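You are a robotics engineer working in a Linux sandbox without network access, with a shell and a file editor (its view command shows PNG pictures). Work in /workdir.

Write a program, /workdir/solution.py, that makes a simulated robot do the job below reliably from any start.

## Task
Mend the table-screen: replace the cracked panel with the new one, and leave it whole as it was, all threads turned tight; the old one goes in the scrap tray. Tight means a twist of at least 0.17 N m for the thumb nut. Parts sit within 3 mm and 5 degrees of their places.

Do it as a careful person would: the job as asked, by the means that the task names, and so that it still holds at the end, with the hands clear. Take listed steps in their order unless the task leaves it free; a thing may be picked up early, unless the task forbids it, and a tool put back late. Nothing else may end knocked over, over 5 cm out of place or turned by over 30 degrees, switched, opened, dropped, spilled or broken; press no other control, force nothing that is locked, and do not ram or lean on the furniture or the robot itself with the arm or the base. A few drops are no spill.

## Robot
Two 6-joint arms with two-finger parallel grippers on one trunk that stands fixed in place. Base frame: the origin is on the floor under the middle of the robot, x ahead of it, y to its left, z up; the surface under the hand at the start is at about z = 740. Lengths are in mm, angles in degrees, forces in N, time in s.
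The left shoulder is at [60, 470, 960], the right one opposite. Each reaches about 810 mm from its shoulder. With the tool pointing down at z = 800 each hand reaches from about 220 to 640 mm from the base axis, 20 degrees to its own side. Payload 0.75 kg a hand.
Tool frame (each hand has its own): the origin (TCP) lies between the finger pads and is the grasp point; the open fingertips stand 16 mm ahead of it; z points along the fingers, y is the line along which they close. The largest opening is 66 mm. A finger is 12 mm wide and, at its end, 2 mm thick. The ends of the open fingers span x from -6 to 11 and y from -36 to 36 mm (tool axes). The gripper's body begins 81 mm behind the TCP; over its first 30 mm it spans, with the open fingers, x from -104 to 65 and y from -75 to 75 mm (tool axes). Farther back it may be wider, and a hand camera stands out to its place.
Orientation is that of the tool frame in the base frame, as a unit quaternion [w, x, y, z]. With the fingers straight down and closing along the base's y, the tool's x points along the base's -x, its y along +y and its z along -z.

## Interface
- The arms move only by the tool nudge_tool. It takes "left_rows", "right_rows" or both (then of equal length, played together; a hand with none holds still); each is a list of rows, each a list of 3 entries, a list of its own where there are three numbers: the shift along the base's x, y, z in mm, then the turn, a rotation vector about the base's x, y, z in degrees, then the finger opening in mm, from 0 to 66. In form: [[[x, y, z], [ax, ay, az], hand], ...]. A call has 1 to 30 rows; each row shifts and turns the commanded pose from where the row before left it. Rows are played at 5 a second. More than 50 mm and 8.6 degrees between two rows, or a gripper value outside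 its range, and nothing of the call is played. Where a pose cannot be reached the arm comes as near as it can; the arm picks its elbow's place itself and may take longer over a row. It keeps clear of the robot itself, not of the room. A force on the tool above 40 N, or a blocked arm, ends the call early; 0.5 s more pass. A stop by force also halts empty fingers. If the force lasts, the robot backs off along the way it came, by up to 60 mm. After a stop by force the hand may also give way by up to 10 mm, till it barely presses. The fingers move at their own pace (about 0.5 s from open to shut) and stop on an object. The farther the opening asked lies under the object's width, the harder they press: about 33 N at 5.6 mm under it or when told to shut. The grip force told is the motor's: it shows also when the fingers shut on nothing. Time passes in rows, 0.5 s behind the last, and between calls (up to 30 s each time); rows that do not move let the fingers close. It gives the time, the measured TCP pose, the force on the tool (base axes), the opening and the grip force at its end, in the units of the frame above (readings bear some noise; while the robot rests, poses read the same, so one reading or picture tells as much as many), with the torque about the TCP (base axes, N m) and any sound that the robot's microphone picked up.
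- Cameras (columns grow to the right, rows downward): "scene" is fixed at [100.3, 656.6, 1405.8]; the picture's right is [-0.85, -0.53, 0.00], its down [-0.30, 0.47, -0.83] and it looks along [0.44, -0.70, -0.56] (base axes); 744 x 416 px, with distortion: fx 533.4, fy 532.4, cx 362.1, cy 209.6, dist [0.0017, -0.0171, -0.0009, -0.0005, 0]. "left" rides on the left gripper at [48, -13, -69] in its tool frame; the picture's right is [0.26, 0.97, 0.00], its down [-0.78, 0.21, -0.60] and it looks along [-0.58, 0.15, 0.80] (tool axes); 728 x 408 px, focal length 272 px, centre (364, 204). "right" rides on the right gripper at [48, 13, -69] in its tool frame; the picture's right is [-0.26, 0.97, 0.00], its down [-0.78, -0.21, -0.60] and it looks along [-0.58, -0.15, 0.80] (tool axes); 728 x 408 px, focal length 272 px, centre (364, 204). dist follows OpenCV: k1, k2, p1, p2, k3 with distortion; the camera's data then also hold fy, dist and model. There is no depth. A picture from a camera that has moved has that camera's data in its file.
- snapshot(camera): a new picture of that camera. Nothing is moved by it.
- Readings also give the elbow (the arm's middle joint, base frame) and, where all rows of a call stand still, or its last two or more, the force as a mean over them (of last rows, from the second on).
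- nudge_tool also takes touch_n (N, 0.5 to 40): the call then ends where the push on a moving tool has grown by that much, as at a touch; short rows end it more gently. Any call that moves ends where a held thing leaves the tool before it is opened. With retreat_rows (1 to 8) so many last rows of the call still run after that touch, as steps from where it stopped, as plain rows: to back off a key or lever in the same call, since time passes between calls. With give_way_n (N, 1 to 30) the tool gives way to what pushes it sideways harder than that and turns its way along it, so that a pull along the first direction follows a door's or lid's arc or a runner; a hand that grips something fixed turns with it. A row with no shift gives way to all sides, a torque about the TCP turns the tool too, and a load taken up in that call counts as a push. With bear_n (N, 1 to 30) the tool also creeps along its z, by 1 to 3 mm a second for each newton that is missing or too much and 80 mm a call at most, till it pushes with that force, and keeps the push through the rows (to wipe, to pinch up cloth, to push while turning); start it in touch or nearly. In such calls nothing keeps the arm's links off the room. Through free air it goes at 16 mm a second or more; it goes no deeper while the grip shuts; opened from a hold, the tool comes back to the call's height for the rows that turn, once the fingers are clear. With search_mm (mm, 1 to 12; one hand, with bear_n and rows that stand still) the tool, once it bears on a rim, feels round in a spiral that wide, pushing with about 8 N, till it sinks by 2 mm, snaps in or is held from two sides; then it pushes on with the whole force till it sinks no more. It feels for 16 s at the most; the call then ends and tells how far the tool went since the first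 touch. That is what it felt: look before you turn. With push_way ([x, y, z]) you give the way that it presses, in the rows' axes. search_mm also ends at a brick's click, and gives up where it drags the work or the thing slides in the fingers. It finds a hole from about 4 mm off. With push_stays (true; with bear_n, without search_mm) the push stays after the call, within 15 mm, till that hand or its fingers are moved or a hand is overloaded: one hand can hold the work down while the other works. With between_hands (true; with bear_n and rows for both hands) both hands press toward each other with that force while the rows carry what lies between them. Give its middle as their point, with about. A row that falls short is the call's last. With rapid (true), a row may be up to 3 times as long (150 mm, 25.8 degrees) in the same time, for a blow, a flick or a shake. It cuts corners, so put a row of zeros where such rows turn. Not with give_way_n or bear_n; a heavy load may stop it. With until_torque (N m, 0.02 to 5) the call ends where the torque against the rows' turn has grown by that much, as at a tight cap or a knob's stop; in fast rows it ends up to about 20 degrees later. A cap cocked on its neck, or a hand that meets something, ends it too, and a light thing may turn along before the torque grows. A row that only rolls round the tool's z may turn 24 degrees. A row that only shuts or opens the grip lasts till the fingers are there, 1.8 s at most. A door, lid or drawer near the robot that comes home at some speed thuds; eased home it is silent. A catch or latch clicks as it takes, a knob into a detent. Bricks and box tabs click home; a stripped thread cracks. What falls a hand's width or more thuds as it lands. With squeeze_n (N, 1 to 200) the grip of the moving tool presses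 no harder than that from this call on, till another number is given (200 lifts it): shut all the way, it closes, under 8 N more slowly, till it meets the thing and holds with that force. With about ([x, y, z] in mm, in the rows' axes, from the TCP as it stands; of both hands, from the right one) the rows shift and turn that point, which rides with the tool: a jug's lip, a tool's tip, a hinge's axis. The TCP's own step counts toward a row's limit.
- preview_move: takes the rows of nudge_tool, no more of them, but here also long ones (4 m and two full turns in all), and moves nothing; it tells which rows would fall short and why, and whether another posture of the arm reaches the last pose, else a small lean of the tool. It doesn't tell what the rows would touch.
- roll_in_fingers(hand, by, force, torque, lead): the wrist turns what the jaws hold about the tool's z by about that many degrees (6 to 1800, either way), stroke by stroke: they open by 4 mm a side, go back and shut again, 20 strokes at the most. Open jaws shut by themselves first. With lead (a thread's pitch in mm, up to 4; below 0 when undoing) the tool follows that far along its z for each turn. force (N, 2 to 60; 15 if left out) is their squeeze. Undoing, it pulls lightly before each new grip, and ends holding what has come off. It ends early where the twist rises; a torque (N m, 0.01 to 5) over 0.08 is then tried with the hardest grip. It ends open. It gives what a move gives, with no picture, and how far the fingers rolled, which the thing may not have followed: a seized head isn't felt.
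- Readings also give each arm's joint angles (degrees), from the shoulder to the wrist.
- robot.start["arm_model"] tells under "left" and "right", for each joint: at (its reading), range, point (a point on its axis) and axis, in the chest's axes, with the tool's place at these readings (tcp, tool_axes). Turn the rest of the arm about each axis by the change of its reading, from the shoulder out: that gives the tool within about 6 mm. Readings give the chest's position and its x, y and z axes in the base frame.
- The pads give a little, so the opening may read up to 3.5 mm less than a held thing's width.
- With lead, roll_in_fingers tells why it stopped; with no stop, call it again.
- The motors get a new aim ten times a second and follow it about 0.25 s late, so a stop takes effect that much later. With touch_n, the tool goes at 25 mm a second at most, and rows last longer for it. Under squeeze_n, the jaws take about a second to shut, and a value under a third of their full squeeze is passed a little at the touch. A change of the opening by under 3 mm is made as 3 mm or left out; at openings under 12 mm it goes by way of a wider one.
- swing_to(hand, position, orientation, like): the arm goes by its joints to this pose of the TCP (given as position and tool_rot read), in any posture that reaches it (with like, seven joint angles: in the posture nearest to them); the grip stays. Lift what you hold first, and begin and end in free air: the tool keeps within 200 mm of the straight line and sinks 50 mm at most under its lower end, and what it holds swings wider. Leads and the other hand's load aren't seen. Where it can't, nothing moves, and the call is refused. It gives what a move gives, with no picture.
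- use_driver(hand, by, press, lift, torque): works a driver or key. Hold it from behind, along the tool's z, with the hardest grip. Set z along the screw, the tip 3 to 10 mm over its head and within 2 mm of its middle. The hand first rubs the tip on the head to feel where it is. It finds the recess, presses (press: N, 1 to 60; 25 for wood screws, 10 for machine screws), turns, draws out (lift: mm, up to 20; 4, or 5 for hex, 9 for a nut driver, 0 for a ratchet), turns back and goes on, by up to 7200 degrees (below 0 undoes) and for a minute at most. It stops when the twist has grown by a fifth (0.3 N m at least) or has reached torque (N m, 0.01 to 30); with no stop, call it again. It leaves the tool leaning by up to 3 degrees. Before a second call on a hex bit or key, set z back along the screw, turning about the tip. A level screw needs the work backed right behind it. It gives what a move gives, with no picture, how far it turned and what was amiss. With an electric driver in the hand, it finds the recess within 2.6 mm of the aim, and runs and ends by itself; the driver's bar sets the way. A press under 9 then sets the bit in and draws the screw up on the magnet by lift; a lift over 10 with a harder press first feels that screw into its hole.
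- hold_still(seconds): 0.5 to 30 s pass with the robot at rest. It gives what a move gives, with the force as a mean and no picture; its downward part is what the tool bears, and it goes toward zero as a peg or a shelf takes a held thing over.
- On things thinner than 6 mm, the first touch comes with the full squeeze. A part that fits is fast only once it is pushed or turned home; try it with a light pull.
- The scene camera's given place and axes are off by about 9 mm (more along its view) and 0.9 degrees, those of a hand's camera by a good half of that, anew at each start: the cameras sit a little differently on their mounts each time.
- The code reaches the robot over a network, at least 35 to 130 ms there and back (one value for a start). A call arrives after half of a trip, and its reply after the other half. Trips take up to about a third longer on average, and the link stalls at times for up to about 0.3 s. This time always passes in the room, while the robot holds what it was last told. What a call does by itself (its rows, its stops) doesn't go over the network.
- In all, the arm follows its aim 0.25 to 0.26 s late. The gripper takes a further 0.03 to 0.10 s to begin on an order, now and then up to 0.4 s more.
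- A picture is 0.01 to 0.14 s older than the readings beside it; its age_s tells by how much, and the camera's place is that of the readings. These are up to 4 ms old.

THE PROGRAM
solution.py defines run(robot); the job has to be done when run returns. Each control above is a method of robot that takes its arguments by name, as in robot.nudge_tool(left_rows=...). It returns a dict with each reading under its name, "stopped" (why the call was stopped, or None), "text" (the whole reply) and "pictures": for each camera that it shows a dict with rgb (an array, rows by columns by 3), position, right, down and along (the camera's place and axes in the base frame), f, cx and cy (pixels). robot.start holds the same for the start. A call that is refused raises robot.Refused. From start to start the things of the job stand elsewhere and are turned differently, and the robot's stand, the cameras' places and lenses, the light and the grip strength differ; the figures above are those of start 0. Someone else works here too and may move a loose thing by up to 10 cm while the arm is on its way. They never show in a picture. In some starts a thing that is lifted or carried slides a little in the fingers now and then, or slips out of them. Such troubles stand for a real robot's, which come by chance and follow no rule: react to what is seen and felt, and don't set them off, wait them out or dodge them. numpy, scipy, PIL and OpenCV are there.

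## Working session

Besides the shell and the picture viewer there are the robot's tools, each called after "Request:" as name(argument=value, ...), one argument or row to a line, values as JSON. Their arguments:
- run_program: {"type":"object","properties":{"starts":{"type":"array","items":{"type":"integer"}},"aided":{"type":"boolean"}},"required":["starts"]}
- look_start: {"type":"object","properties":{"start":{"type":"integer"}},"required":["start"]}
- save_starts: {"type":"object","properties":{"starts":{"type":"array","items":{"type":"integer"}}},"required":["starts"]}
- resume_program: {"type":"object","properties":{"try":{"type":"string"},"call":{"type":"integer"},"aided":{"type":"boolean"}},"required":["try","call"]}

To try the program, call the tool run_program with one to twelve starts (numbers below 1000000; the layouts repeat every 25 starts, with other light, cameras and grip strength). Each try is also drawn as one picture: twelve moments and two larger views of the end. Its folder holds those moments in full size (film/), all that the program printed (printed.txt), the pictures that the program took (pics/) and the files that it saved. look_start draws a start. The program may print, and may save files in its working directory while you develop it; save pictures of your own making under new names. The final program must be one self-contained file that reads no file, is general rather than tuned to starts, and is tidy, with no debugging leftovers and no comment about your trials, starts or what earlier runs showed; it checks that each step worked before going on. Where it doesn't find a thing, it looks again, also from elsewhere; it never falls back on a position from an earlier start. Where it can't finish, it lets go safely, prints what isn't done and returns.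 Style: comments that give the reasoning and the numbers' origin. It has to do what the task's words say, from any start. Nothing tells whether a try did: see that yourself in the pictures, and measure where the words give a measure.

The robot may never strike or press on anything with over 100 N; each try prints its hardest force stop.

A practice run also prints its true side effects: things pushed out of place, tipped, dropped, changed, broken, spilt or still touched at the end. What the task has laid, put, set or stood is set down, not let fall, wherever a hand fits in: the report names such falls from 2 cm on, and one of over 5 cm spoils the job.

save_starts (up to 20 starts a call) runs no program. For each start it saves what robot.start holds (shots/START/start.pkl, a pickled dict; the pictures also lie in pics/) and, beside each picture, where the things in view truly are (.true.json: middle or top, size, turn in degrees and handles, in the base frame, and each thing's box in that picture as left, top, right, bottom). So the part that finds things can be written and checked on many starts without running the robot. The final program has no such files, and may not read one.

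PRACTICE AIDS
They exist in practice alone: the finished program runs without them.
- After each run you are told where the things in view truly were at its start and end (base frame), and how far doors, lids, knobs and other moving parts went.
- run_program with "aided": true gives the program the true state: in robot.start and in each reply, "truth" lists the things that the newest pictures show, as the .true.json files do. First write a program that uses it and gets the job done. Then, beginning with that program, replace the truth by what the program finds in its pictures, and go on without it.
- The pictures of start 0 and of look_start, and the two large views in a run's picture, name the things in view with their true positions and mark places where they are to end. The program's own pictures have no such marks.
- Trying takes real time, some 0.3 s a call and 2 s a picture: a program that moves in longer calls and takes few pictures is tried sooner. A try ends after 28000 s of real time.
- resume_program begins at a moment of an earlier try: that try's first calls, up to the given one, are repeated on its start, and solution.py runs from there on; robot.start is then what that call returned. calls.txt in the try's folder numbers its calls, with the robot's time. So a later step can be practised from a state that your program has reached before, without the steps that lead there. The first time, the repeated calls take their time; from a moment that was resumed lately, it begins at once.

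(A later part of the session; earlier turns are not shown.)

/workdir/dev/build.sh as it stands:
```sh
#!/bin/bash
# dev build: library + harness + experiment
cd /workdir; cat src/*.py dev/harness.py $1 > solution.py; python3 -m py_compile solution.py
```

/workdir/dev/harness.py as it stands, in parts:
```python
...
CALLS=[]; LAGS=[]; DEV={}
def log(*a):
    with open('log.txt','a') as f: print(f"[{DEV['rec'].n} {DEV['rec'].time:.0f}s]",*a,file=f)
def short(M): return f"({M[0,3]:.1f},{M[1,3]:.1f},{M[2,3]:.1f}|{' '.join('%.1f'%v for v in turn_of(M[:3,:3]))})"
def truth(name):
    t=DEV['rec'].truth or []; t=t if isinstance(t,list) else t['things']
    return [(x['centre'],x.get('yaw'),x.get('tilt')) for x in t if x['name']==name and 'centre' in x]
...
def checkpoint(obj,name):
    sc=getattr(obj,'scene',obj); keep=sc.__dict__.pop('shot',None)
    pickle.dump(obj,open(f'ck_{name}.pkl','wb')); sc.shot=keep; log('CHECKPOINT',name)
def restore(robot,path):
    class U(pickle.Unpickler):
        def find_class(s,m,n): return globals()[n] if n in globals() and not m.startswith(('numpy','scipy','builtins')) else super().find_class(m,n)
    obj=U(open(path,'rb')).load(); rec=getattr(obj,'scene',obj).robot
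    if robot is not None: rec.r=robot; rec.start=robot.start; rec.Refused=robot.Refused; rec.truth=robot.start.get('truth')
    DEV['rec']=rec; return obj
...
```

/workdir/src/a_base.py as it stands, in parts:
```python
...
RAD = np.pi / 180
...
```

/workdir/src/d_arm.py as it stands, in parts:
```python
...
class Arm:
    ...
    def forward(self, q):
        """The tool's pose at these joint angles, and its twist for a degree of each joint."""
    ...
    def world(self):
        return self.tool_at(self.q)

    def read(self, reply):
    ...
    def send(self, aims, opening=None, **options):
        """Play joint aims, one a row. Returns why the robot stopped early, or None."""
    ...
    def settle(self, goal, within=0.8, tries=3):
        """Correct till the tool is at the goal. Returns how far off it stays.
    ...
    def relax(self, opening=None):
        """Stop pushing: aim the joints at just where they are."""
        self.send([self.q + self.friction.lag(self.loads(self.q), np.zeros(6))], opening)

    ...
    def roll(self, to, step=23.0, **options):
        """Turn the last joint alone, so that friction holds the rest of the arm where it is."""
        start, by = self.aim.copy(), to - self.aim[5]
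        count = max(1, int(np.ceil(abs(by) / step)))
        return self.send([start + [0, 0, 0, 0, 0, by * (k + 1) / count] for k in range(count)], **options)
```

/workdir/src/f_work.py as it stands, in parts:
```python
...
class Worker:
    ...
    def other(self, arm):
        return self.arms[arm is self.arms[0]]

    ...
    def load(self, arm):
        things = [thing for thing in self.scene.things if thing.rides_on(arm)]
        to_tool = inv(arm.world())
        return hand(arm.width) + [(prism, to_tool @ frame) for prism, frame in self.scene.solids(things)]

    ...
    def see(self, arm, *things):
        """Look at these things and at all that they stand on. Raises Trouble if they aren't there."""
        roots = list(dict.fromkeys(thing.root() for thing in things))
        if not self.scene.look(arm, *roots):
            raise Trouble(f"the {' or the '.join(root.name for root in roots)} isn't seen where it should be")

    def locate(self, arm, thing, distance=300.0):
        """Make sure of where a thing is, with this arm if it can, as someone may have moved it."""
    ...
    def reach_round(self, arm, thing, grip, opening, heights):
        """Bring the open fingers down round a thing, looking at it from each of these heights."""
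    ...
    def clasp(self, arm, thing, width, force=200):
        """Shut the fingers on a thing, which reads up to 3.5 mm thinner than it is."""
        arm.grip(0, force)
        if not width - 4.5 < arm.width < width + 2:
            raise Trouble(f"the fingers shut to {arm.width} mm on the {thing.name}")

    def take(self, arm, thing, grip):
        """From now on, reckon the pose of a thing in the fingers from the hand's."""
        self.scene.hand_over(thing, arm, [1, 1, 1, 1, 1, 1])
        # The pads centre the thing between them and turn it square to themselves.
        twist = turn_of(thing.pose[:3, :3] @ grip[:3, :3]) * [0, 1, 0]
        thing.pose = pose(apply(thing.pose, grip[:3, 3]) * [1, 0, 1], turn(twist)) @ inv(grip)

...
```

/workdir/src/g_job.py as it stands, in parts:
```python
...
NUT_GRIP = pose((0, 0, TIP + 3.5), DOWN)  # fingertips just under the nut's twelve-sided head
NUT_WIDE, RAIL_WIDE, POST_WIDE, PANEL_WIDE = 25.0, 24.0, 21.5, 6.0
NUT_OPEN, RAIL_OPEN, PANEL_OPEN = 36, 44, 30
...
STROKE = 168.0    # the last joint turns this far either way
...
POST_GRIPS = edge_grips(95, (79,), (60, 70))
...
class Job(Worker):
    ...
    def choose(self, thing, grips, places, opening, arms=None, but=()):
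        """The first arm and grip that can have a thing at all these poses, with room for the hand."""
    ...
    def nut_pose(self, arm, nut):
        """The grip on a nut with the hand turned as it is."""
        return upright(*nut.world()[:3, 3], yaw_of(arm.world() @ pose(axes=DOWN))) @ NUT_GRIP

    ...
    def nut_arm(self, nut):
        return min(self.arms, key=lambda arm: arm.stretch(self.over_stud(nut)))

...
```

```bash
cd /workdir && cat > dev/e9.py <<'EOF'
def report(job): pass
def begin(robot):
    job=restore(robot,open('/workdir/dev/resume.txt').read().strip())
    return job
def exp(robot):
    job=begin(robot); nut=job.nuts[0]; arm=job.nut_arm(nut); rec=DEV['rec']
    def st(tag):
        r=rec.last; F=np.array(r[arm.name+'_wrist_force']); T=np.array(r[arm.name+'_torque'])
        tool,sl=arm.forward(arm.q); tau=sl[:3].T@T+sl[3:].T@F/RAD/1000
        log(tag,'lag',arm.aim-arm.q,'tau',tau,'q7 %.1f tw %.3f w %.1f'%(arm.q[5],arm.twist,arm.width),F,short(arm.world()),CALLS[-1][4][:1],truth('thumb nut')[:1],truth('table screen stand'))
    job.clasp(arm,nut,NUT_WIDE); st('clasp')
    s=arm.roll(arm.spin*STROKE,step=8,until_torque=0.08); st('run')
    arm.relax(); st('relax')
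    base=arm.aim.copy(); tool,sl=arm.forward(arm.q+arm.offsets)
    lever=-sl[5]/RAD/1000; log('lever',lever)
    for F in (3,6,9,12):
        arm.send([base+np.degrees(F*lever/[100,100,100,1e9,1e9,1e9])]*2); st(f'F{F}')
    for k in range(30):
        arm.roll(arm.aim[5]+arm.spin*3)
        st('step')
        if abs(arm.twist)>0.9 or 'crack' in rec.last['text']: break
EOF
echo /workdir/runs/025_start0/ck_331.pkl > dev/resume.txt; dev/build.sh dev/e9.py
```

```text
(no output)
```

Request:
resume_program(
  try="runs/025_start0",
  call=331,
  aided=true,
)

```text
start 0: the program ran to its end; ended at 773 s after 37 calls; force stops 0; side effects: screen rail is still touched; screen nut0 is still touched; picture: runs/028_start0/film.png
truly, at the start (base frame, mm): new panel middle [382.0, 222.0, 807.0], turned -23.0 degrees; crest rail middle [440.0, 45.0, 894.0], turned -90.0 degrees; thumb nut middle [440.0, 133.0, 899.0], turned -90.0 degrees; thumb nut middle [440.0, -43.0, 899.0], turned -90.0 degrees; cracked panel middle [440.0, 45.0, 819.0], turned -90.0 degrees; scrap tray top [397.0, -201.0, 744.0], turned -91.0 degrees; scrap tray middle [397.0, -201.0, 755.0], turned -91.0 degrees; table screen stand middle [440.0, 45.0, 822.0], turned -90.0 degrees; slotted holder middle [382.0, 222.0, 755.0], turned -23.0 degrees; table screen leaflet middle [614.0, 115.0, 873.0], turned -90.0 degrees
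truly, at the end (base frame, mm): new panel middle [428.0, 36.0, 819.0], turned -95.0 degrees; crest rail middle [428.0, 36.0, 895.0], turned -95.0 degrees; thumb nut middle [435.0, 124.0, 899.0], turned 83.0 degrees; thumb nut middle [324.0, -60.0, 747.0], turned 44.0 degrees; cracked panel middle [396.0, -179.0, 747.0], turned -1.0 degrees; scrap tray top [397.0, -201.0, 744.0], turned -91.0 degrees; table screen stand middle [428.0, 37.0, 822.0], turned -95.0 degrees; table screen leaflet middle [614.0, 115.0, 873.0], turned -90.0 degrees; slotted holder middle [381.0, 221.0, 755.0], turned -23.0 degrees; scrap tray middle [397.0, -201.0, 755.0], turned -91.0 degrees
```

```bash
cd /workdir && cut -c1-330 runs/028_start0/log.txt | sed 's/  */ /g; s/\.0,/,/g'
```

```text
[332 736s] clasp lag [-0.02 -1.26 -0.49 0.05 0.08 -0.09] tau [-0.19 0.09 -0.35 -0.05 -0.44 -0.01] q7 168.0 tw 0.010 w 23.4 [ 1.3 -0.7 -0.6] (434.7,120.8,910.7|-158.7 84.8 0.0) [] [([435, 123, 900.0], -45, 0)] [([434, 35, 823.0], -91, 0)]
[333 744s] run lag [0. 0. 0. 0. 0. 0.] tau [ 0.24 -0.23 1.3 0.16 1. -0.12] q7 2.5 tw 0.121 w 22.2 [-5.1 4.3 0.4] (435.4,123,910.4|-63.9 -168.1 -0.4) ['stopped in row 22 (left hand): the torque grew by the amount asked; the commanded pose is now the measured one'] [([437, 123, 900.0], 158, 0)] [([435, 35, 823.
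[334 745s] relax lag [ 0.01 -1.2 -0.52 0.01 0.22 -0.31] tau [ 0.04 0.72 -0.99 0.08 -0.97 -0.09] q7 2.8 tw 0.089 w 22.2 [ 4.9 -4.3 -1.4] (435.8,122.6,910.5|-63.5 -168.4 -0.3) [] [([438, 122, 900.0], 159, 0)] [([436, 35, 823.0], -91, 0)]
[334 745s] lever [ 0. 0.51 0.29 0. -0. -0. ]
[335 746s] F3 lag [ 0. -0.32 -0.02 0.01 0.21 -0.5 ] tau [ 0.16 -0.2 -0.56 0.14 -0.41 -0.01] q7 3.0 tw 0.014 w 22.2 [ 1.1 -1.4 0.1] (435.7,122.6,910.5|-63.2 -168.5 -0.3) [] [([438, 122, 900.0], 159, 0)] [([436, 35, 823.0], -91, 0)]
[336 747s] F6 lag [ 0.02 0.63 0.3 0.01 0.34 -0.52] tau [ 0.32 -3.17 -1.49 -0. 0.12 -0.09] q7 3.0 tw 0.087 w 22.2 [-1.7 0.9 5.9] (435.6,123,910.1|-63.2 -168.5 -0.3) [] [([438, 123, 899.0], 159, 0)] [([436, 35, 822.0], -91, 0)]
[337 748s] F9 lag [ 0.03 1.53 0.76 0.01 0.4 -0.62] tau [-0.4 -7.6 -6.15 -0.19 -1.32 -0.13] q7 3.1 tw 0.134 w 22.2 [ 6.5 -4.5 14.7] (435.7,123,910.1|63.0 168.6 0.3) [] [([438, 123, 899.0], 159, 0)] [([435, 35, 822.0], -91, 0)]
[338 749s] F12 lag [ 0.04 2.4 1.26 0.01 0.39 -0.62] tau [ -0.23 -11.88 -8.89 0.04 -1.63 -0.07] q7 3.1 tw 0.072 w 22.2 [ 6.9 -5.5 22.8] (435.7,123.1,910.0|63.0 168.6 0.3) [] [([437, 123, 899.0], 159, 0)] [([435, 35, 822.0], -91, 0)]
[339 750s] step lag [ 0.03 2.28 1.3 0.03 0.3 -1.63] tau [-0.28 -8.99 -4.6 -0.05 0.33 0.06] q7 1.1 tw -0.056 w 22.2 [-1.8 2.2 17.5] (435.5,123.3,909.1|-65.9 -167.4 -0.4) [] [([437, 123, 899.0], 159, 0)] [([435, 35, 822.0], -91, 0)]
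[340 750s] step lag [ 0.11 2.25 1.27 -0.18 0.29 -1.91] tau [ 0.02 -9.71 -6.39 0.15 -0.63 0.13] q7 -1.6 tw -0.135 w 22.1 [ 2.4 -2.6 18.9] (435.4,123.4,908.7|-69.6 -165.7 -0.2) [] [([437, 123, 899.0], 158, 0)] [([435, 35, 822.0], -91, 0)]
[341 751s] step lag [ 0.17 2.24 1.27 -0.3 0.29 -2.22] tau [ 0.18 -9.76 -6.55 0.24 -0.76 0.13] q7 -4.3 tw -0.134 w 22.1 [ 2.6 -3.2 18.9] (435.4,123.5,908.6|-73.3 -164.0 0.0) [] [([437, 123, 899.0], 156, 0)] [([435, 35, 822.0], -91, 0)]
[342 752s] step lag [ 0.17 2.25 1.21 -0.29 0.32 -2.42] tau [ 0.4 -10.05 -7.12 0.53 -1.07 0.21] q7 -7.1 tw -0.206 w 22.1 [ 3.5 -4.8 19.4] (435.4,123.6,908.4|-77.3 -162.2 0.0) [] [([437, 123, 899.0], 154, 0)] [([435, 35, 822.0], -91, 0)]
[343 753s] step lag [ 0.22 2.18 1.23 -0.38 0.32 -2.43] tau [-0.24 -9.63 -6.02 0.09 -0.54 0.2 ] q7 -10.1 tw -0.196 w 22.2 [ 1.3 -1.1 18.4] (435.4,123.7,907.8|-81.4 -160.1 0.1) [] [([437, 123, 899.0], 153, 0)] [([435, 35, 822.0], -91, 0)]
[344 754s] step lag [ 0.31 2.16 1.21 -0.58 0.32 -2.42] tau [ 0.01 -9.46 -5.94 0.19 -0.58 0.19] q7 -13.1 tw -0.193 w 22.2 [ 1. -1.5 18. ] (435.5,123.9,907.6|-85.3 -157.9 0.4) [] [([437, 123, 899.0], 151, 0)] [([435, 35, 822.0], -91, 0)]
[345 754s] step lag [ 0.33 2.13 1.2 -0.58 0.32 -2.63] tau [-0.16 -9.9 -6.77 0.31 -0.92 0.19] q7 -15.9 tw -0.188 w 22.2 [ 3.3 -3.1 19. ] (435.5,124,907.3|-89.1 -155.8 0.4) [] [([437, 123, 899.0], 149, 0)] [([435, 35, 822.0], -91, 0)]
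[346 755s] step lag [ 0.34 2.14 1.19 -0.56 0.3 -1.62] tau [ -0.25 -10.4 -7.14 0.02 -1.01 0.07] q7 -19.9 tw -0.067 w 22.2 [ 3.8 -3. 19.9] (435.6,124.2,907.3|-94.5 -152.6 0.4) [] [([437, 123, 899.0], 145, 0)] [([435, 35, 822.0], -91, 0)]
[347 756s] step lag [ 0.39 2.13 1.18 -0.6 0.31 -1.74] tau [ 0.41 -9.72 -6.99 0.21 -1.23 0.12] q7 -22.8 tw -0.115 w 22.2 [ 3.6 -4.7 18.4] (435.7,124.4,907.2|-98.2 -150.2 0.5) [] [([437, 123, 899.0], 142, 0)] [([435, 35, 822.0], -91, 0)]
[348 757s] step lag [ 0.43 2.13 1.18 -0.68 0.3 -1.92] tau [-0.05 -8.77 -4.67 -0.05 0.09 0.12] q7 -25.6 tw -0.115 w 22.2 [-1.7 1.3 16.8] (435.8,124.5,907.2|-101.8 -147.8 0.7) [] [([437, 123, 899.0], 139, 0)] [([435, 35, 822.0], -91, 0)]
[349 758s] step lag [ 0.43 2.06 1.29 -0.67 0.2 -1.91] tau [ 0.26 -8.72 -4.47 0.13 0.17 0.14] q7 -28.6 tw -0.138 w 22.2 [-2.8 1.4 16.6] (435.9,124.5,907.2|-105.6 -145.0 0.7) [] [([437, 123, 899.0], 136, 0)] [([435, 35, 822.0], -91, 0)]
[350 758s] step lag [ 0.44 2.01 1.41 -0.66 0.03 -2.11] tau [-0.35 -9.21 -5.07 -0.1 -0.08 0.17] q7 -31.4 tw -0.171 w 22.2 [-1. 1.3 17.5] (435.9,124.7,907.3|-109.1 -142.3 0.7) [] [([437, 123, 899.0], 133, 0)] [([435, 35, 822.0], -91, 0)]
[351 759s] step lag [ 0.48 1.94 1.51 -0.7 -0.08 -2.3 ] tau [ 0.07 -8.99 -4.98 0.06 -0.09 0.19] q7 -34.2 tw -0.193 w 22.2 [-1.4 0.5 17.1] (436.1,124.8,907.2|-112.4 -139.6 0.7) [] [([437, 123, 899.0], 130, 0)] [([435, 35, 822.0], -92, 0)]
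[352 760s] step lag [ 0.49 1.94 1.51 -0.68 -0.08 -2.31] tau [ 0.02 -8.62 -4.54 -0.05 0.04 0.21] q7 -37.2 tw -0.208 w 22.2 [-2.2 1.3 16.3] (436.2,124.9,907.2|-116.0 -136.6 0.7) [] [([437, 123, 899.0], 127, 0)] [([435, 35, 822.0], -92, 0)]
[353 761s] step lag [ 0.49 1.9 1.59 -0.69 -0.17 -2.21] tau [-0.17 -8.87 -4.9 -0.05 -0.11 0.21] q7 -40.3 tw -0.211 w 22.2 [-1.2 0.9 16.8] (436.2,124.9,907.3|-119.7 -133.4 0.8) [] [([437, 123, 899.0], 124, 0)] [([434, 35, 822.0], -92, 0)]
[354 762s] step lag [ 0.5 1.88 1.62 -0.67 -0.2 -2.61] tau [-0.21 -8.34 -4.44 -0.16 0.02 0.24] q7 -42.9 tw -0.242 w 22.2 [-1.7 1.4 15.8] (436.3,125,907.2|-122.7 -130.7 0.8) [] [([437, 123, 899.0], 122, 0)] [([434, 35, 822.0], -92, 0)]
[355 762s] step lag [ 0.51 1.85 1.69 -0.68 -0.29 -2.71] tau [-0.88 -8.12 -4.35 -0.35 -0.04 0.3 ] q7 -45.8 tw -0.300 w 22.2 [-0.8 2.2 15.3] (436.3,125,907.3|-125.9 -127.5 0.8) [] [([437, 123, 899.0], 119, 0)] [([434, 35, 822.0], -92, 0)]
[356 763s] step lag [ 0.61 1.72 1.92 -0.88 -0.55 -2.9 ] tau [-0.21 -8.53 -5.11 -0.11 -0.4 0.34] q7 -48.6 tw -0.339 w 22.2 [ 0.1 -0.5 16.1] (436.4,125.1,907.3|-128.7 -124.4 1.2) [] [([437, 123, 899.0], 117, 0)] [([434, 35, 822.0], -92, 0)]
[357 764s] step lag [ 0.61 1.72 1.91 -0.88 -0.57 -2.81] tau [ -0.26 -10.3 -7.58 -0.02 -1.29 0.35] q7 -51.7 tw -0.351 w 22.2 [ 5.5 -5.2 19.9] (436.4,125.2,907.3|-132.0 -120.9 1.2) [] [([437, 123, 899.0], 114, 0)] [([433, 35, 822.0], -92, 0)]
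[358 765s] step lag [ 0.64 1.62 2.09 -0.89 -0.79 -2.92] tau [-0.26 -8.61 -5.11 -0.06 -0.42 0.34] q7 -54.6 tw -0.342 w 22.2 [-0.1 -0.2 16.1] (436.5,125.4,907.3|-134.9 -117.5 1.3) [] [([436, 124, 899.0], 111, 0)] [([433, 36, 822.0], -93, 0)]
[359 766s] step lag [ 0.64 1.62 2.08 -0.87 -0.79 -3.33] tau [-0.2 -9.07 -5.8 -0.02 -0.69 0.42] q7 -57.2 tw -0.415 w 22.2 [ 1.3 -1.8 17.1] (436.5,125.5,907.3|-137.5 -114.4 1.3) [] [([436, 124, 899.0], 108, 0)] [([432, 36, 822.0], -93, 0)]
[360 766s] step lag [ 0.68 1.62 2.07 -0.91 -0.81 -3.32] tau [ -0.31 -10.4 -7.42 0.04 -1.18 0.41] q7 -60.2 tw -0.413 w 22.2 [ 4.7 -4.5 20. ] (436.6,125.7,907.3|-140.5 -110.8 1.4) [] [([436, 124, 899.0], 105, 0)] [([431, 36, 822.0], -93, 0)]
[361 768s] step lag [ 0.68 1.65 2.01 -0.9 -0.78 -3.11] tau [-0.26 -9.5 -6.22 0.03 -0.78 0.36] q7 -63.4 tw -0.359 w 22.2 [ 2.1 -2.2 18. ] (436.5,125.8,907.2|-143.5 -106.9 1.5) [] [([436, 124, 899.0], 103, 0)] [([431, 36, 822.0], -93, 0)]
[362 768s] step lag [ 0.7 1.63 2.08 -0.91 -0.99 -3.51] tau [-0.58 -8.4 -4.39 -0.07 0.07 0.42] q7 -66.0 tw -0.417 w 22.2 [-1.7 1.9 15.9] (436.3,126.2,907.4|-145.8 -103.5 1.6) [] [([436, 124, 899.0], 100, 0)] [([429, 36, 822.0], -94, 0)]
[363 769s] step lag [ 0.72 1.53 2.24 -0.9 -1.15 -2.72] tau [ 0.12 -8.97 -5.35 0.09 -0.15 0.35] q7 -69.8 tw -0.350 w 22.2 [ 0.2 -1.4 17.6] (436.5,126.3,907.3|-149.1 -98.7 1.7) [] [([435, 124, 899.0], 97, 0)] [([429, 36, 822.0], -94, 0)]
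[364 770s] step lag [ 0.74 1.51 2.29 -0.97 -1.18 -2.81] tau [-0.57 -9.23 -6.08 -0.09 -0.6 0.32] q7 -72.7 tw -0.315 w 22.2 [ 3.1 -2.1 18. ] (436.5,126.2,907.4|-151.5 -94.9 1.8) [] [([435, 124, 899.0], 94, 0)] [([429, 36, 822.0], -94, 0)]
[365 771s] step lag [ 0.87 1.21 2.81 -1.21 -1.76 -2.83] tau [-0.51 -9.76 -6.35 -0.01 -0.62 0.36] q7 -75.7 tw -0.360 w 22.4 [ 2.8 -2.1 18.9] (436.8,126.4,907.4|-153.6 -91.0 2.4) [] [([435, 124, 899.0], 92, 0)] [([429, 37, 822.0], -94, 0)]
[366 772s] step lag [ 0.87 1.22 2.79 -1.2 -1.7 -2.62] tau [-0.69 -9.14 -5.86 -0.14 -0.48 0.31] q7 -78.9 tw -0.313 w 22.4 [ 2.7 -1.4 17.8] (436.9,126.3,907.4|-156.2 -86.7 2.4) [] [([435, 124, 899.0], 89, 0)] [([428, 37, 822.0], -94, 0)]
[367 772s] step lag [ 0.87 1.21 2.8 -1.2 -1.69 -2.61] tau [-0.6 -8.86 -4.66 -0.1 0.26 0.29] q7 -81.9 tw -0.293 w 22.4 [-1. 1.7 17.3] (437,126.3,907.4|-158.4 -82.6 2.5) [] [([435, 124, 899.0], 86, 0)] [([428, 37, 822.0], -95, 0)]
[368 773s] step lag [ 0.9 1.13 2.92 -1.27 -1.78 -2.61] tau [ 0.01 -9.78 -7.4 0.24 -1.42 0.29] q7 -84.9 tw -0.289 w 22.4 [ 5.7 -5.9 18.7] (437.1,126.2,907.2|-160.5 -78.5 2.7) [] [([435, 124, 899.0], 83, 0)] [([428, 37, 822.0], -95, 0)]
```

```bash
cd /workdir && ls runs/025_start0/ck_* runs/021_start0/ck_* runs/022*/ck_* runs/023*/ck_* 2>/dev/null; grep CHECKP runs/021_start0/log.txt; python3 - <<'EOF'
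import json
t=json.load(open('shots/0/pics/000_scene.true.json')) if __import__('os').path.exists('shots/0/pics/000_scene.true.json') else None
print([x for x in t['things'] if 'nut' in x['name'] or 'rail' in x['name']]); print([k for k in t if k!='things'])
EOF
grep -v "fit \|^  " runs/021_start0/log.txt | head -20
```

```text
runs/021_start0/ck_moved.pkl
runs/021_start0/ck_offl.pkl
runs/021_start0/ck_survey.pkl
runs/022_start0/ck_100.pkl
runs/023_start0/ck_100.pkl
runs/023_start0/ck_108.pkl
runs/023_start0/ck_161.pkl
runs/023_start0/ck_168.pkl
runs/023_start0/ck_181.pkl
runs/023_start0/ck_188.pkl
runs/023_start0/ck_199.pkl
runs/025_start0/ck_199.pkl
runs/025_start0/ck_209.pkl
runs/025_start0/ck_219.pkl
runs/025_start0/ck_241.pkl
runs/025_start0/ck_251.pkl
runs/025_start0/ck_268.pkl
runs/025_start0/ck_279.pkl
runs/025_start0/ck_294.pkl
runs/025_start0/ck_331.pkl
[33 75s] CHECKPOINT survey
[47 106s] CHECKPOINT moved
[100 212s] CHECKPOINT offl
[{'name': 'crest rail', 'centre': [440.0, 45.0, 894.0], 'size': [208.0, 24.0, 29.0], 'yaw': -90.0, 'tilt': 0, 'foot_top_z': [880.0, 909.0], 'box': [336, 212, 413, 284]}, {'name': 'thumb nut', 'centre': [440.0, 133.0, 899.0], 'size': [25.0, 25.0, 15.0], 'yaw': -90.0, 'tilt': 0, 'foot_top_z': [892.0, 907.0], 'box': [340, 256, 357, 273]}, {'name': 'thumb nut', 'centre': [440.0, -43.0, 899.0], 'size': [25.0, 25.0, 15.0], 'yaw': -90.0, 'tilt': 0, 'foot_top_z': [892.0, 907.0], 'box': [396, 204, 411, 217]}]
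['time_s']
[33 75s] EST screen(436.9,43.7,740.0|-0.0 -0.0 -0.4) new panel(380.0,221.2,748.0|0.0 -0.0 66.7) scrap tray(395.9,-201.9,739.9|0.0 0.0 178.8)
[33 75s] [ 1.77  0.35 -0.42 -3.56  0.05 -0.98] [ 0.65  0.06  0.15 -1.73  0.37 -4.89]
[33 75s] CHECKPOINT survey
[33 75s] work at (426.9,33.7,740.0|0.0 0.0 -0.5)
[47 106s] CHECKPOINT moved
[57 128s] stroke 0 151.81 (430.3,34.0,740.0|-0.1 0.0 -0.8)
[62 138s] stroke 1 152.75 (430.4,33.9,740.1|-0.1 0.0 -0.9)
[70 153s] stroke 2 153.77 (430.6,33.8,740.2|-0.1 0.0 -0.8)
[76 165s] stroke 3 154.83 (430.7,33.6,740.2|-0.1 0.0 -0.9)
[81 175s] stroke 4 155.84 (430.3,33.6,740.1|-0.2 0.0 -0.9)
[87 188s] stroke 5 156.79 (430.4,33.5,740.1|-0.2 0.0 -0.8)
[95 203s] stroke 6 157.79 (430.7,33.4,740.1|-0.2 -0.0 -0.8)
[100 212s] CHECKPOINT offl
[100 212s] park at (320.0,110.0,740.0|0.0 0.0 180.0)
[100 212s] Traceback (most recent call last):
solmod.Trouble: the left arm has no free way to [320. 110. 804.]
```

```bash
cd /workdir && cat > dev/e9.py <<'EOF'
def exp(robot):
    job=restore(robot,open('/workdir/dev/resume.txt').read().strip()); nut=job.nuts[0]; arm=job.nut_arm(nut); rec=DEV['rec']; helper=job.other(arm); stand=job.stand
    def st(tag):
        r=rec.last; F=np.array(r[arm.name+'_wrist_force'])
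        n=truth('thumb nut')[:1]; s=truth('table screen stand')
        log(tag,'lag %.2f q7 %.1f tw %.3f w %.1f'%(arm.aim[5]-arm.q[5],arm.q[5],arm.twist,arm.width),'Fz',F[2],'z %.1f'%arm.world()[2,3],CALLS[-1][4][:1],n[0][1:] if n else None,s[0][1:] if s else None)
    _,grip=job.choose(stand,POST_GRIPS,[stand.world()],RAIL_OPEN,[helper]); log('grip',short(grip))
    job.locate(helper,stand); job.reach_round(helper,stand,grip,RAIL_OPEN,(50,)); job.clasp(helper,stand,POST_WIDE); job.take(helper,stand,grip); helper.relax()
    job.reach_round(arm,nut,NUT_GRIP,NUT_OPEN,(30,))
    arm.roll(60); job.see(arm,nut); arm.settle(job.nut_pose(arm,nut),0.9)
    checkpoint(job,f"{rec.n}")
    job.clasp(arm,nut,NUT_WIDE); st('clasp')
    for k in range(12):
        arm.roll(arm.aim[5]+arm.spin*2); st('tight')
        if abs(arm.twist)>0.3: break
    for k in range(20):
        arm.roll(arm.aim[5]-arm.spin*(2 if k<12 else 5)); st('loose')
    for k in range(50):
        arm.roll(arm.aim[5]+arm.spin*(5 if k<6 else 3)); st('tight')
        if abs(arm.twist)>1.0 or 'crack' in rec.last['text']: break
    for k in range(20):
        arm.roll(arm.aim[5]-arm.spin*3); st('loose')
EOF
echo /workdir/runs/021_start0/ck_moved.pkl > dev/resume.txt; dev/build.sh dev/e9.py
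```

```text
(no output)
```

Request:
resume_program(
  try="runs/021_start0",
  call=47,
  aided=true,
)

```text
start 0: the program ran to its end; ended at 226 s after 118 calls; force stops 0; side effects: screen stand is still touched; screen nut0 is still touched; picture: runs/029_start0/film.png
truly, at the start (base frame, mm): new panel middle [382.0, 222.0, 807.0], turned -23.0 degrees; crest rail middle [440.0, 45.0, 894.0], turned -90.0 degrees; thumb nut middle [440.0, 133.0, 899.0], turned -90.0 degrees; thumb nut middle [440.0, -43.0, 899.0], turned -90.0 degrees; cracked panel middle [440.0, 45.0, 819.0], turned -90.0 degrees; scrap tray top [397.0, -201.0, 744.0], turned -91.0 degrees; scrap tray middle [397.0, -201.0, 755.0], turned -91.0 degrees; table screen stand middle [440.0, 45.0, 822.0], turned -90.0 degrees; slotted holder middle [382.0, 222.0, 755.0], turned -23.0 degrees; table screen leaflet middle [614.0, 115.0, 873.0], turned -90.0 degrees
truly, at the end (base frame, mm): new panel middle [382.0, 222.0, 807.0], turned -23.0 degrees; crest rail middle [443.0, 28.0, 894.0], turned -92.0 degrees; thumb nut middle [446.0, 116.0, 899.0], turned -123.0 degrees; thumb nut middle [440.0, -60.0, 899.0], turned -92.0 degrees; cracked panel middle [443.0, 28.0, 819.0], turned -92.0 degrees; table screen stand middle [443.0, 28.0, 823.0], turned -92.0 degrees; scrap tray middle [397.0, -201.0, 755.0], turned -91.0 degrees; table screen leaflet middle [614.0, 115.0, 873.0], turned -90.0 degrees; slotted holder middle [382.0, 222.0, 755.0], turned -23.0 degrees; red t-shirt middle [383.0, 550.0, 770.0], its own corners (two of the hem, then the upper outer ends) [[306.0, 571.0, 742.0], [372.0, 521.0, 745.0], [371.0, 464.0, 741.0], [328.0, 639.0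, 741.0]], the middle of its top edge [482.0, 525.0, 749.0], 18% lying open
```

```bash
cd /workdir && cut -c1-200 runs/029_start0/log.txt | sed 's/  */ /g; s/\.0,/,/g'
```

```text
[47 106s] grip (0,-94.2,99.7|-90.7 -90.7 -52.4)
[50 115s] fit r 0.94 screen:1.00/63 rail:0.86/57 nutL:0.89/5 nutR:0.98/18 old:0.97/25 s0.8 screen(428.9,34.3,740.0|-0.0 -0.0 -1.3)
[54 128s] fit r 0.83 screen:0.83/15 rail:1.00/8 nutR:0.67/8 s0.9 screen(429.7,34.3,740.0|-0.0 0.0 -0.5)
[61 140s] fit l 0.96 screen:0.99/32 rail:0.96/51 nutL:0.89/32 old:1.00/37 s0.8 screen(-39.5,0.1,131.2|90.3 91.1 52.2)
[64 144s] fit l 0.95 screen:0.99/22 rail:0.97/30 nutL:0.89/38 old:1.00/19 s0.6 screen(-39.5,0,131.2|90.3 91.2 52.2)
[65 147s] CHECKPOINT 65
[66 148s] clasp lag -0.34 q7 59.9 tw -0.056 w 22.6 Fz 1.1 z 910.6 [] (-91, 0) (-91, 0)
[67 148s] tight lag -0.73 q7 58.3 tw -0.141 w 22.6 Fz 5.8 z 910.6 [] (-93, 0) (-91, 0)
[68 149s] tight lag -1.13 q7 56.7 tw -0.128 w 22.6 Fz 4.5 z 910.7 [] (-94, 0) (-91, 0)
[69 150s] tight lag -1.13 q7 54.7 tw -0.169 w 22.6 Fz 3.3 z 910.6 [] (-96, 0) (-91, 0)
[70 151s] tight lag -1.27 q7 52.8 tw -0.221 w 22.6 Fz 5.2 z 910.6 [] (-98, 0) (-91, 0)
[71 152s] tight lag -1.64 q7 51.2 tw -0.238 w 22.6 Fz 3.6 z 910.6 [] (-100, 0) (-91, 0)
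[72 152s] tight lag -1.53 q7 49.1 tw -0.257 w 22.6 Fz 3.0 z 910.6 [] (-102, 0) (-91, 0)
[73 153s] tight lag -1.66 q7 47.2 tw -0.230 w 22.6 Fz 6.5 z 910.6 [] (-104, 0) (-91, 0)
[74 154s] tight lag -1.93 q7 45.5 tw -0.291 w 22.6 Fz 6.8 z 910.6 [] (-105, 0) (-91, 0)
[75 155s] tight lag -2.13 q7 43.7 tw -0.326 w 22.6 Fz -0.2 z 910.6 [] (-107, 0) (-91, 0)
[76 156s] loose lag -0.23 q7 43.8 tw -0.024 w 22.6 Fz 1.0 z 910.6 [] (-107, 0) (-91, 0)
[77 156s] loose lag 0.55 q7 45.0 tw 0.057 w 22.2 Fz 2.6 z 910.6 [] (-107, 0) (-91, 0)
[78 157s] loose lag 1.15 q7 46.4 tw 0.105 w 22.2 Fz -0.9 z 910.6 [] (-107, 0) (-91, 0)
[79 158s] loose lag 1.45 q7 48.1 tw 0.227 w 22.1 Fz 4.0 z 910.5 [] (-107, 0) (-91, 0)
[80 159s] loose lag 2.26 q7 49.3 tw 0.285 w 22.1 Fz 4.1 z 910.5 [] (-107, 0) (-91, 0)
[81 159s] loose lag 1.76 q7 51.8 tw 0.262 w 22.1 Fz 6.1 z 910.5 [] (-104, 0) (-91, 0)
[82 160s] loose lag 1.56 q7 54.0 tw 0.225 w 22.1 Fz 5.1 z 910.5 [] (-102, 0) (-91, 0)
[83 161s] loose lag 1.25 q7 56.3 tw 0.165 w 22.1 Fz 4.8 z 910.5 [] (-100, 0) (-91, 0)
[84 162s] loose lag 1.24 q7 58.3 tw 0.145 w 22.1 Fz 1.9 z 910.5 [] (-98, 0) (-91, 0)
[85 162s] loose lag 0.93 q7 60.6 tw 0.167 w 22.1 Fz 1.6 z 910.5 [] (-96, 0) (-91, 0)
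[86 163s] loose lag 1.14 q7 62.4 tw 0.122 w 22.1 Fz 1.8 z 910.5 [] (-94, 0) (-91, 0)
[87 164s] loose lag 0.96 q7 64.6 tw 0.107 w 22.1 Fz 0.5 z 910.5 [] (-92, 0) (-91, 0)
[88 165s] loose lag 0.87 q7 69.7 tw 0.097 w 22.1 Fz 6.5 z 910.5 [] (-87, 0) (-91, 0)
[89 166s] loose lag 0.53 q7 75.0 tw 0.086 w 22.1 Fz 6.8 z 910.5 [] (-81, 0) (-91, 0)
[90 167s] loose lag 0.66 q7 79.9 tw 0.055 w 22.1 Fz 5.1 z 910.5 [] (-76, 0) (-91, 0)
[91 167s] loose lag 0.67 q7 84.9 tw 0.067 w 22.1 Fz 6.0 z 910.6 [] (-71, 0) (-91, 0)
[92 168s] loose lag 0.56 q7 90.0 tw 0.032 w 22.1 Fz 0.3 z 910.6 [] (-66, 0) (-91, 0)
[93 169s] loose lag 0.76 q7 94.8 tw 0.040 w 22.1 Fz 1.7 z 910.6 [] (-61, 0) (-91, 0)
[94 170s] loose lag 0.45 q7 100.1 tw 0.050 w 22.1 Fz 3.0 z 910.6 [] (-56, 0) (-91, 0)
[95 171s] loose lag 0.75 q7 104.8 tw 0.036 w 22.1 Fz 3.0 z 910.6 [] (-51, 0) (-91, 0)
[96 171s] tight lag -0.33 q7 100.9 tw -0.038 w 22.1 Fz 4.2 z 910.6 [] (-55, 0) (-91, 0)
[97 172s] tight lag -0.44 q7 96.0 tw -0.030 w 22.1 Fz 0.9 z 910.6 [] (-60, 0) (-91, 0)
[98 173s] tight lag -0.43 q7 91.0 tw -0.018 w 22.1 Fz 3.2 z 910.6 [] (-65, 0) (-91, 0)
[99 174s] tight lag -0.54 q7 86.1 tw -0.047 w 22.1 Fz 4.5 z 910.6 [] (-70, 0) (-91, 0)
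[100 175s] tight lag -0.63 q7 81.2 tw -0.111 w 22.1 Fz 0.5 z 910.6 [] (-75, 0) (-91, 0)
[101 175s] tight lag -0.64 q7 76.2 tw -0.052 w 22.1 Fz 3.3 z 910.6 [] (-80, 0) (-91, 0)
[102 176s] tight lag -0.85 q7 73.4 tw -0.090 w 22.1 Fz 2.3 z 910.6 [] (-83, 0) (-91, 0)
[103 177s] tight lag -0.94 q7 70.5 tw -0.085 w 22.1 Fz 0.4 z 910.6 [] (-86, 0) (-91, 0)
[104 178s] tight lag -0.96 q7 67.5 tw -0.125 w 22.1 Fz 0.4 z 910.5 [] (-89, 0) (-91, 0)
[105 179s] tight lag -1.16 q7 64.7 tw -0.104 w 22.1 Fz 0.1 z 910.6 [] (-91, 0) (-91, 0)
[106 179s] tight lag -0.95 q7 61.5 tw -0.131 w 22.1 Fz 3.8 z 910.5 [] (-95, 0) (-91, 0)
[107 180s] tight lag -1.36 q7 58.9 tw -0.164 w 22.1 Fz 0.3 z 910.5 [] (-97, 0) (-91, 0)
[108 181s] tight lag -1.64 q7 56.2 tw -0.191 w 22.1 Fz -0.8 z 910.5 [] (-100, 0) (-91, 0)
[109 182s] tight lag -1.64 q7 53.2 tw -0.232 w 22.1 Fz 2.3 z 910.5 [] (-103, 0) (-91, 0)
[110 182s] tight lag -1.87 q7 50.4 tw -0.296 w 22.1 Fz 3.5 z 910.5 [] (-105, 0) (-91, 0)
[111 183s] tight lag -2.34 q7 47.9 tw -0.348 w 22.1 Fz 3.2 z 910.6 [] (-107, 0) (-91, 0)
[112 184s] tight lag -2.63 q7 45.2 tw -0.365 w 22.1 Fz 0.4 z 910.5 [] (-110, 0) (-91, 0)
[113 185s] tight lag -2.84 q7 42.4 tw -0.373 w 22.2 Fz 3.4 z 910.4 [] (-112, 0) (-91, 0)
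[114 186s] tight lag -2.94 q7 39.5 tw -0.445 w 22.2 Fz 5.1 z 910.5 [] (-114, 0) (-91, 0)
[115 186s] tight lag -3.44 q7 37.0 tw -0.497 w 22.2 Fz 2.8 z 910.5 [] (-116, 0) (-91, 0)
[116 187s] tight lag -3.54 q7 34.1 tw -0.533 w 22.2 Fz 0.2 z 910.5 [] (-118, 0) (-91, 0)
[117 188s] tight lag -3.75 q7 31.3 tw -0.565 w 22.4 Fz 5.0 z 910.5 [] (-120, 0) (-91, 0)
[118 189s] tight lag -3.42 q7 28.0 tw -0.465 w 22.7 Fz 5.0 z 910.5 [] (-120, 0) (-91, 0)
[119 190s] tight lag -3.35 q7 24.9 tw -0.465 w 23.0 Fz 3.3 z 910.5 [] (-121, 0) (-91, 0)
[120 190s] tight lag -2.94 q7 21.5 tw -0.443 w 23.4 Fz 6.7 z 910.5 [] (-121, 0) (-91, 0)
[121 191s] tight lag -2.74 q7 18.3 tw -0.402 w 23.4 Fz 2.8 z 910.6 [] (-122, 0) (-91, 0)
[122 192s] tight lag -2.55 q7 15.1 tw -0.387 w 23.5 Fz 5.6 z 910.6 [] (-122, 0) (-91, 0)
[123 193s] tight lag -0.83 q7 10.4 tw -0.160 w 23.2 Fz 4.4 z 910.7 [] (-122, 1) (-91, 1)
[124 194s] tight lag -0.73 q7 7.3 tw -0.128 w 22.7 Fz 6.4 z 910.6 [] (-122, 1) (-91, 1)
[125 194s] tight lag -0.94 q7 4.5 tw -0.118 w 22.6 Fz 3.2 z 910.5 [] (-122, 1) (-91, 1)
[126 195s] tight lag -1.04 q7 1.6 tw -0.142 w 22.1 Fz 4.0 z 910.5 [] (-122, 1) (-92, 1)
[127 196s] tight lag -1.02 q7 -1.4 tw -0.171 w 21.8 Fz 3.6 z 910.6 [] (-122, 1) (-92, 1)
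[128 197s] tight lag -1.72 q7 -3.7 tw -0.209 w 21.8 Fz 4.6 z 910.6 [] (-122, 1) (-92, 1)
[129 197s] tight lag -2.32 q7 -6.1 tw -0.319 w 21.6 Fz 4.9 z 910.6 [] (-123, 1) (-92, 1)
[130 198s] tight lag -2.56 q7 -8.9 tw -0.327 w 21.8 Fz 4.4 z 910.6 [] (-123, 1) (-92, 1)
[131 199s] tight lag -1.72 q7 -12.7 tw -0.242 w 21.1 Fz 1.2 z 910.7 [] (-123, 1) (-92, 1)
[132 200s] tight lag -0.82 q7 -16.6 tw -0.112 w 20.8 Fz 1.5 z 910.8 [] (-123, 1) (-92, 1)
[133 200s] tight lag -1.03 q7 -19.4 tw -0.121 w 20.3 Fz 1.2 z 910.8 [] (-123, 1) (-92, 1)
[134 201s] tight lag 0.35 q7 -23.8 tw 0.103 w 17.3 Fz -0.8 z 910.5 [] (-123, 0) (-92, 0)
[135 202s] tight lag 0.16 q7 -26.6 tw 0.052 w 16.5 Fz 0.5 z 910.5 [] (-123, 0) (-92, 0)
[136 203s] tight lag 0.17 q7 -29.6 tw 0.054 w 15.8 Fz -0.3 z 910.3 [] (-123, 0) (-92, 0)
[137 204s] tight lag -0.03 q7 -32.4 tw 0.007 w 15.4 Fz 4.5 z 910.3 [] (-123, 0) (-92, 0)
[138 204s] tight lag -0.54 q7 -34.9 tw -0.053 w 15.0 Fz 4.9 z 910.2 [] (-123, 0) (-92, 0)
[139 206s] tight lag 0.00 q7 -38.1 tw -0.072 w 0.0 Fz 1.8 z 909.9 ['stopped in row 1 (left hand): the held thing left the tool; the commanded pose is now the measured one'] (-123, 0) (-92, 0)
[140 207s] tight lag -0.00 q7 -41.1 tw -0.017 w 0.0 Fz 0.9 z 909.8 [] (-123, 0) (-92, 0)
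[141 207s] tight lag -0.21 q7 -43.9 tw -0.027 w 0.0 Fz 2.3 z 909.8 [] (-123, 0) (-92, 0)
[142 208s] tight lag -0.00 q7 -47.1 tw -0.046 w 0.0 Fz 0.1 z 909.8 [] (-123, 0) (-92, 0)
[143 209s] tight lag -0.00 q7 -50.1 tw -0.043 w 0.0 Fz 1.3 z 909.8 [] (-123, 0) (-92, 0)
[144 210s] tight lag -0.31 q7 -52.8 tw -0.020 w 0.0 Fz 1.4 z 909.7 [] (-123, 0) (-92, 0)
[145 210s] tight lag 0.07 q7 -56.2 tw -0.012 w 0.0 Fz -0.6 z 909.7 [] (-123, 0) (-92, 0)
[146 211s] loose lag 0.57 q7 -53.7 tw -0.016 w 0.0 Fz -1.1 z 909.5 [] (-123, 0) (-92, 0)
[147 212s] loose lag 0.28 q7 -50.4 tw 0.010 w 0.0 Fz 0.4 z 909.6 [] (-123, 0) (-92, 0)
[148 213s] loose lag 0.19 q7 -47.3 tw 0.001 w 0.0 Fz -0.3 z 909.6 [] (-123, 0) (-92, 0)
[149 214s] loose lag 0.28 q7 -44.4 tw -0.033 w 0.0 Fz -0.1 z 909.6 [] (-123, 0) (-92, 0)
[150 214s] loose lag 0.18 q7 -41.3 tw 0.012 w 0.0 Fz -0.2 z 909.6 [] (-123, 0) (-92, 0)
[151 215s] loose lag 0.19 q7 -38.3 tw -0.062 w 0.0 Fz -0.4 z 909.6 [] (-123, 0) (-92, 0)
[152 216s] loose lag 0.47 q7 -35.6 tw -0.008 w 0.0 Fz -1.9 z 909.6 [] (-123, 0) (-92, 0)
[153 217s] loose lag 0.08 q7 -32.2 tw 0.046 w 0.0 Fz -0.8 z 909.7 [] (-123, 0) (-92, 0)
[154 218s] loose lag 0.08 q7 -29.2 tw -0.015 w 0.0 Fz 0.6 z 909.8 [] (-123, 0) (-92, 0)
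[155 218s] loose lag -0.12 q7 -26.0 tw -0.033 w 0.0 Fz -0.1 z 909.8 [] (-123, 0) (-92, 0)
[156 219s] loose lag 0.07 q7 -23.2 tw 0.018 w 0.0 Fz -0.1 z 909.8 [] (-123, 0) (-92, 0)
[157 220s] loose lag -0.20 q7 -19.9 tw 0.044 w 0.0 Fz -0.8 z 909.8 [] (-123, 0) (-92, 0)
[158 221s] loose lag -0.02 q7 -17.1 tw 0.006 w 0.0 Fz -0.4 z 909.8 [] (-123, 0) (-92, 0)
[159 221s] loose lag 0.09 q7 -14.2 tw 0.020 w 0.0 Fz 0.2 z 909.8 [] (-123, 0) (-92, 0)
[160 222s] loose lag -0.11 q7 -11.0 tw -0.012 w 0.0 Fz 0.9 z 909.9 [] (-123, 0) (-92, 0)
[161 223s] loose lag -0.32 q7 -7.8 tw -0.019 w 0.0 Fz -1.4 z 910.5 [] (-123, 0) (-92, 0)
[162 224s] loose lag -0.12 q7 -5.0 tw -0.001 w 0.0 Fz -1.9 z 910.8 [] (-123, 0) (-92, 0)
[163 224s] loose lag -0.32 q7 -1.8 tw -0.031 w 0.0 Fz -2.5 z 910.9 [] (-123, 0) (-92, 0)
[164 225s] loose lag -0.32 q7 1.2 tw -0.010 w 0.0 Fz -0.1 z 910.9 [] (-123, 0) (-92, 0)
[165 226s] loose lag 0.09 q7 3.8 tw 0.021 w 0.0 Fz -0.2 z 910.9 [] (-123, 0) (-92, 0)
```

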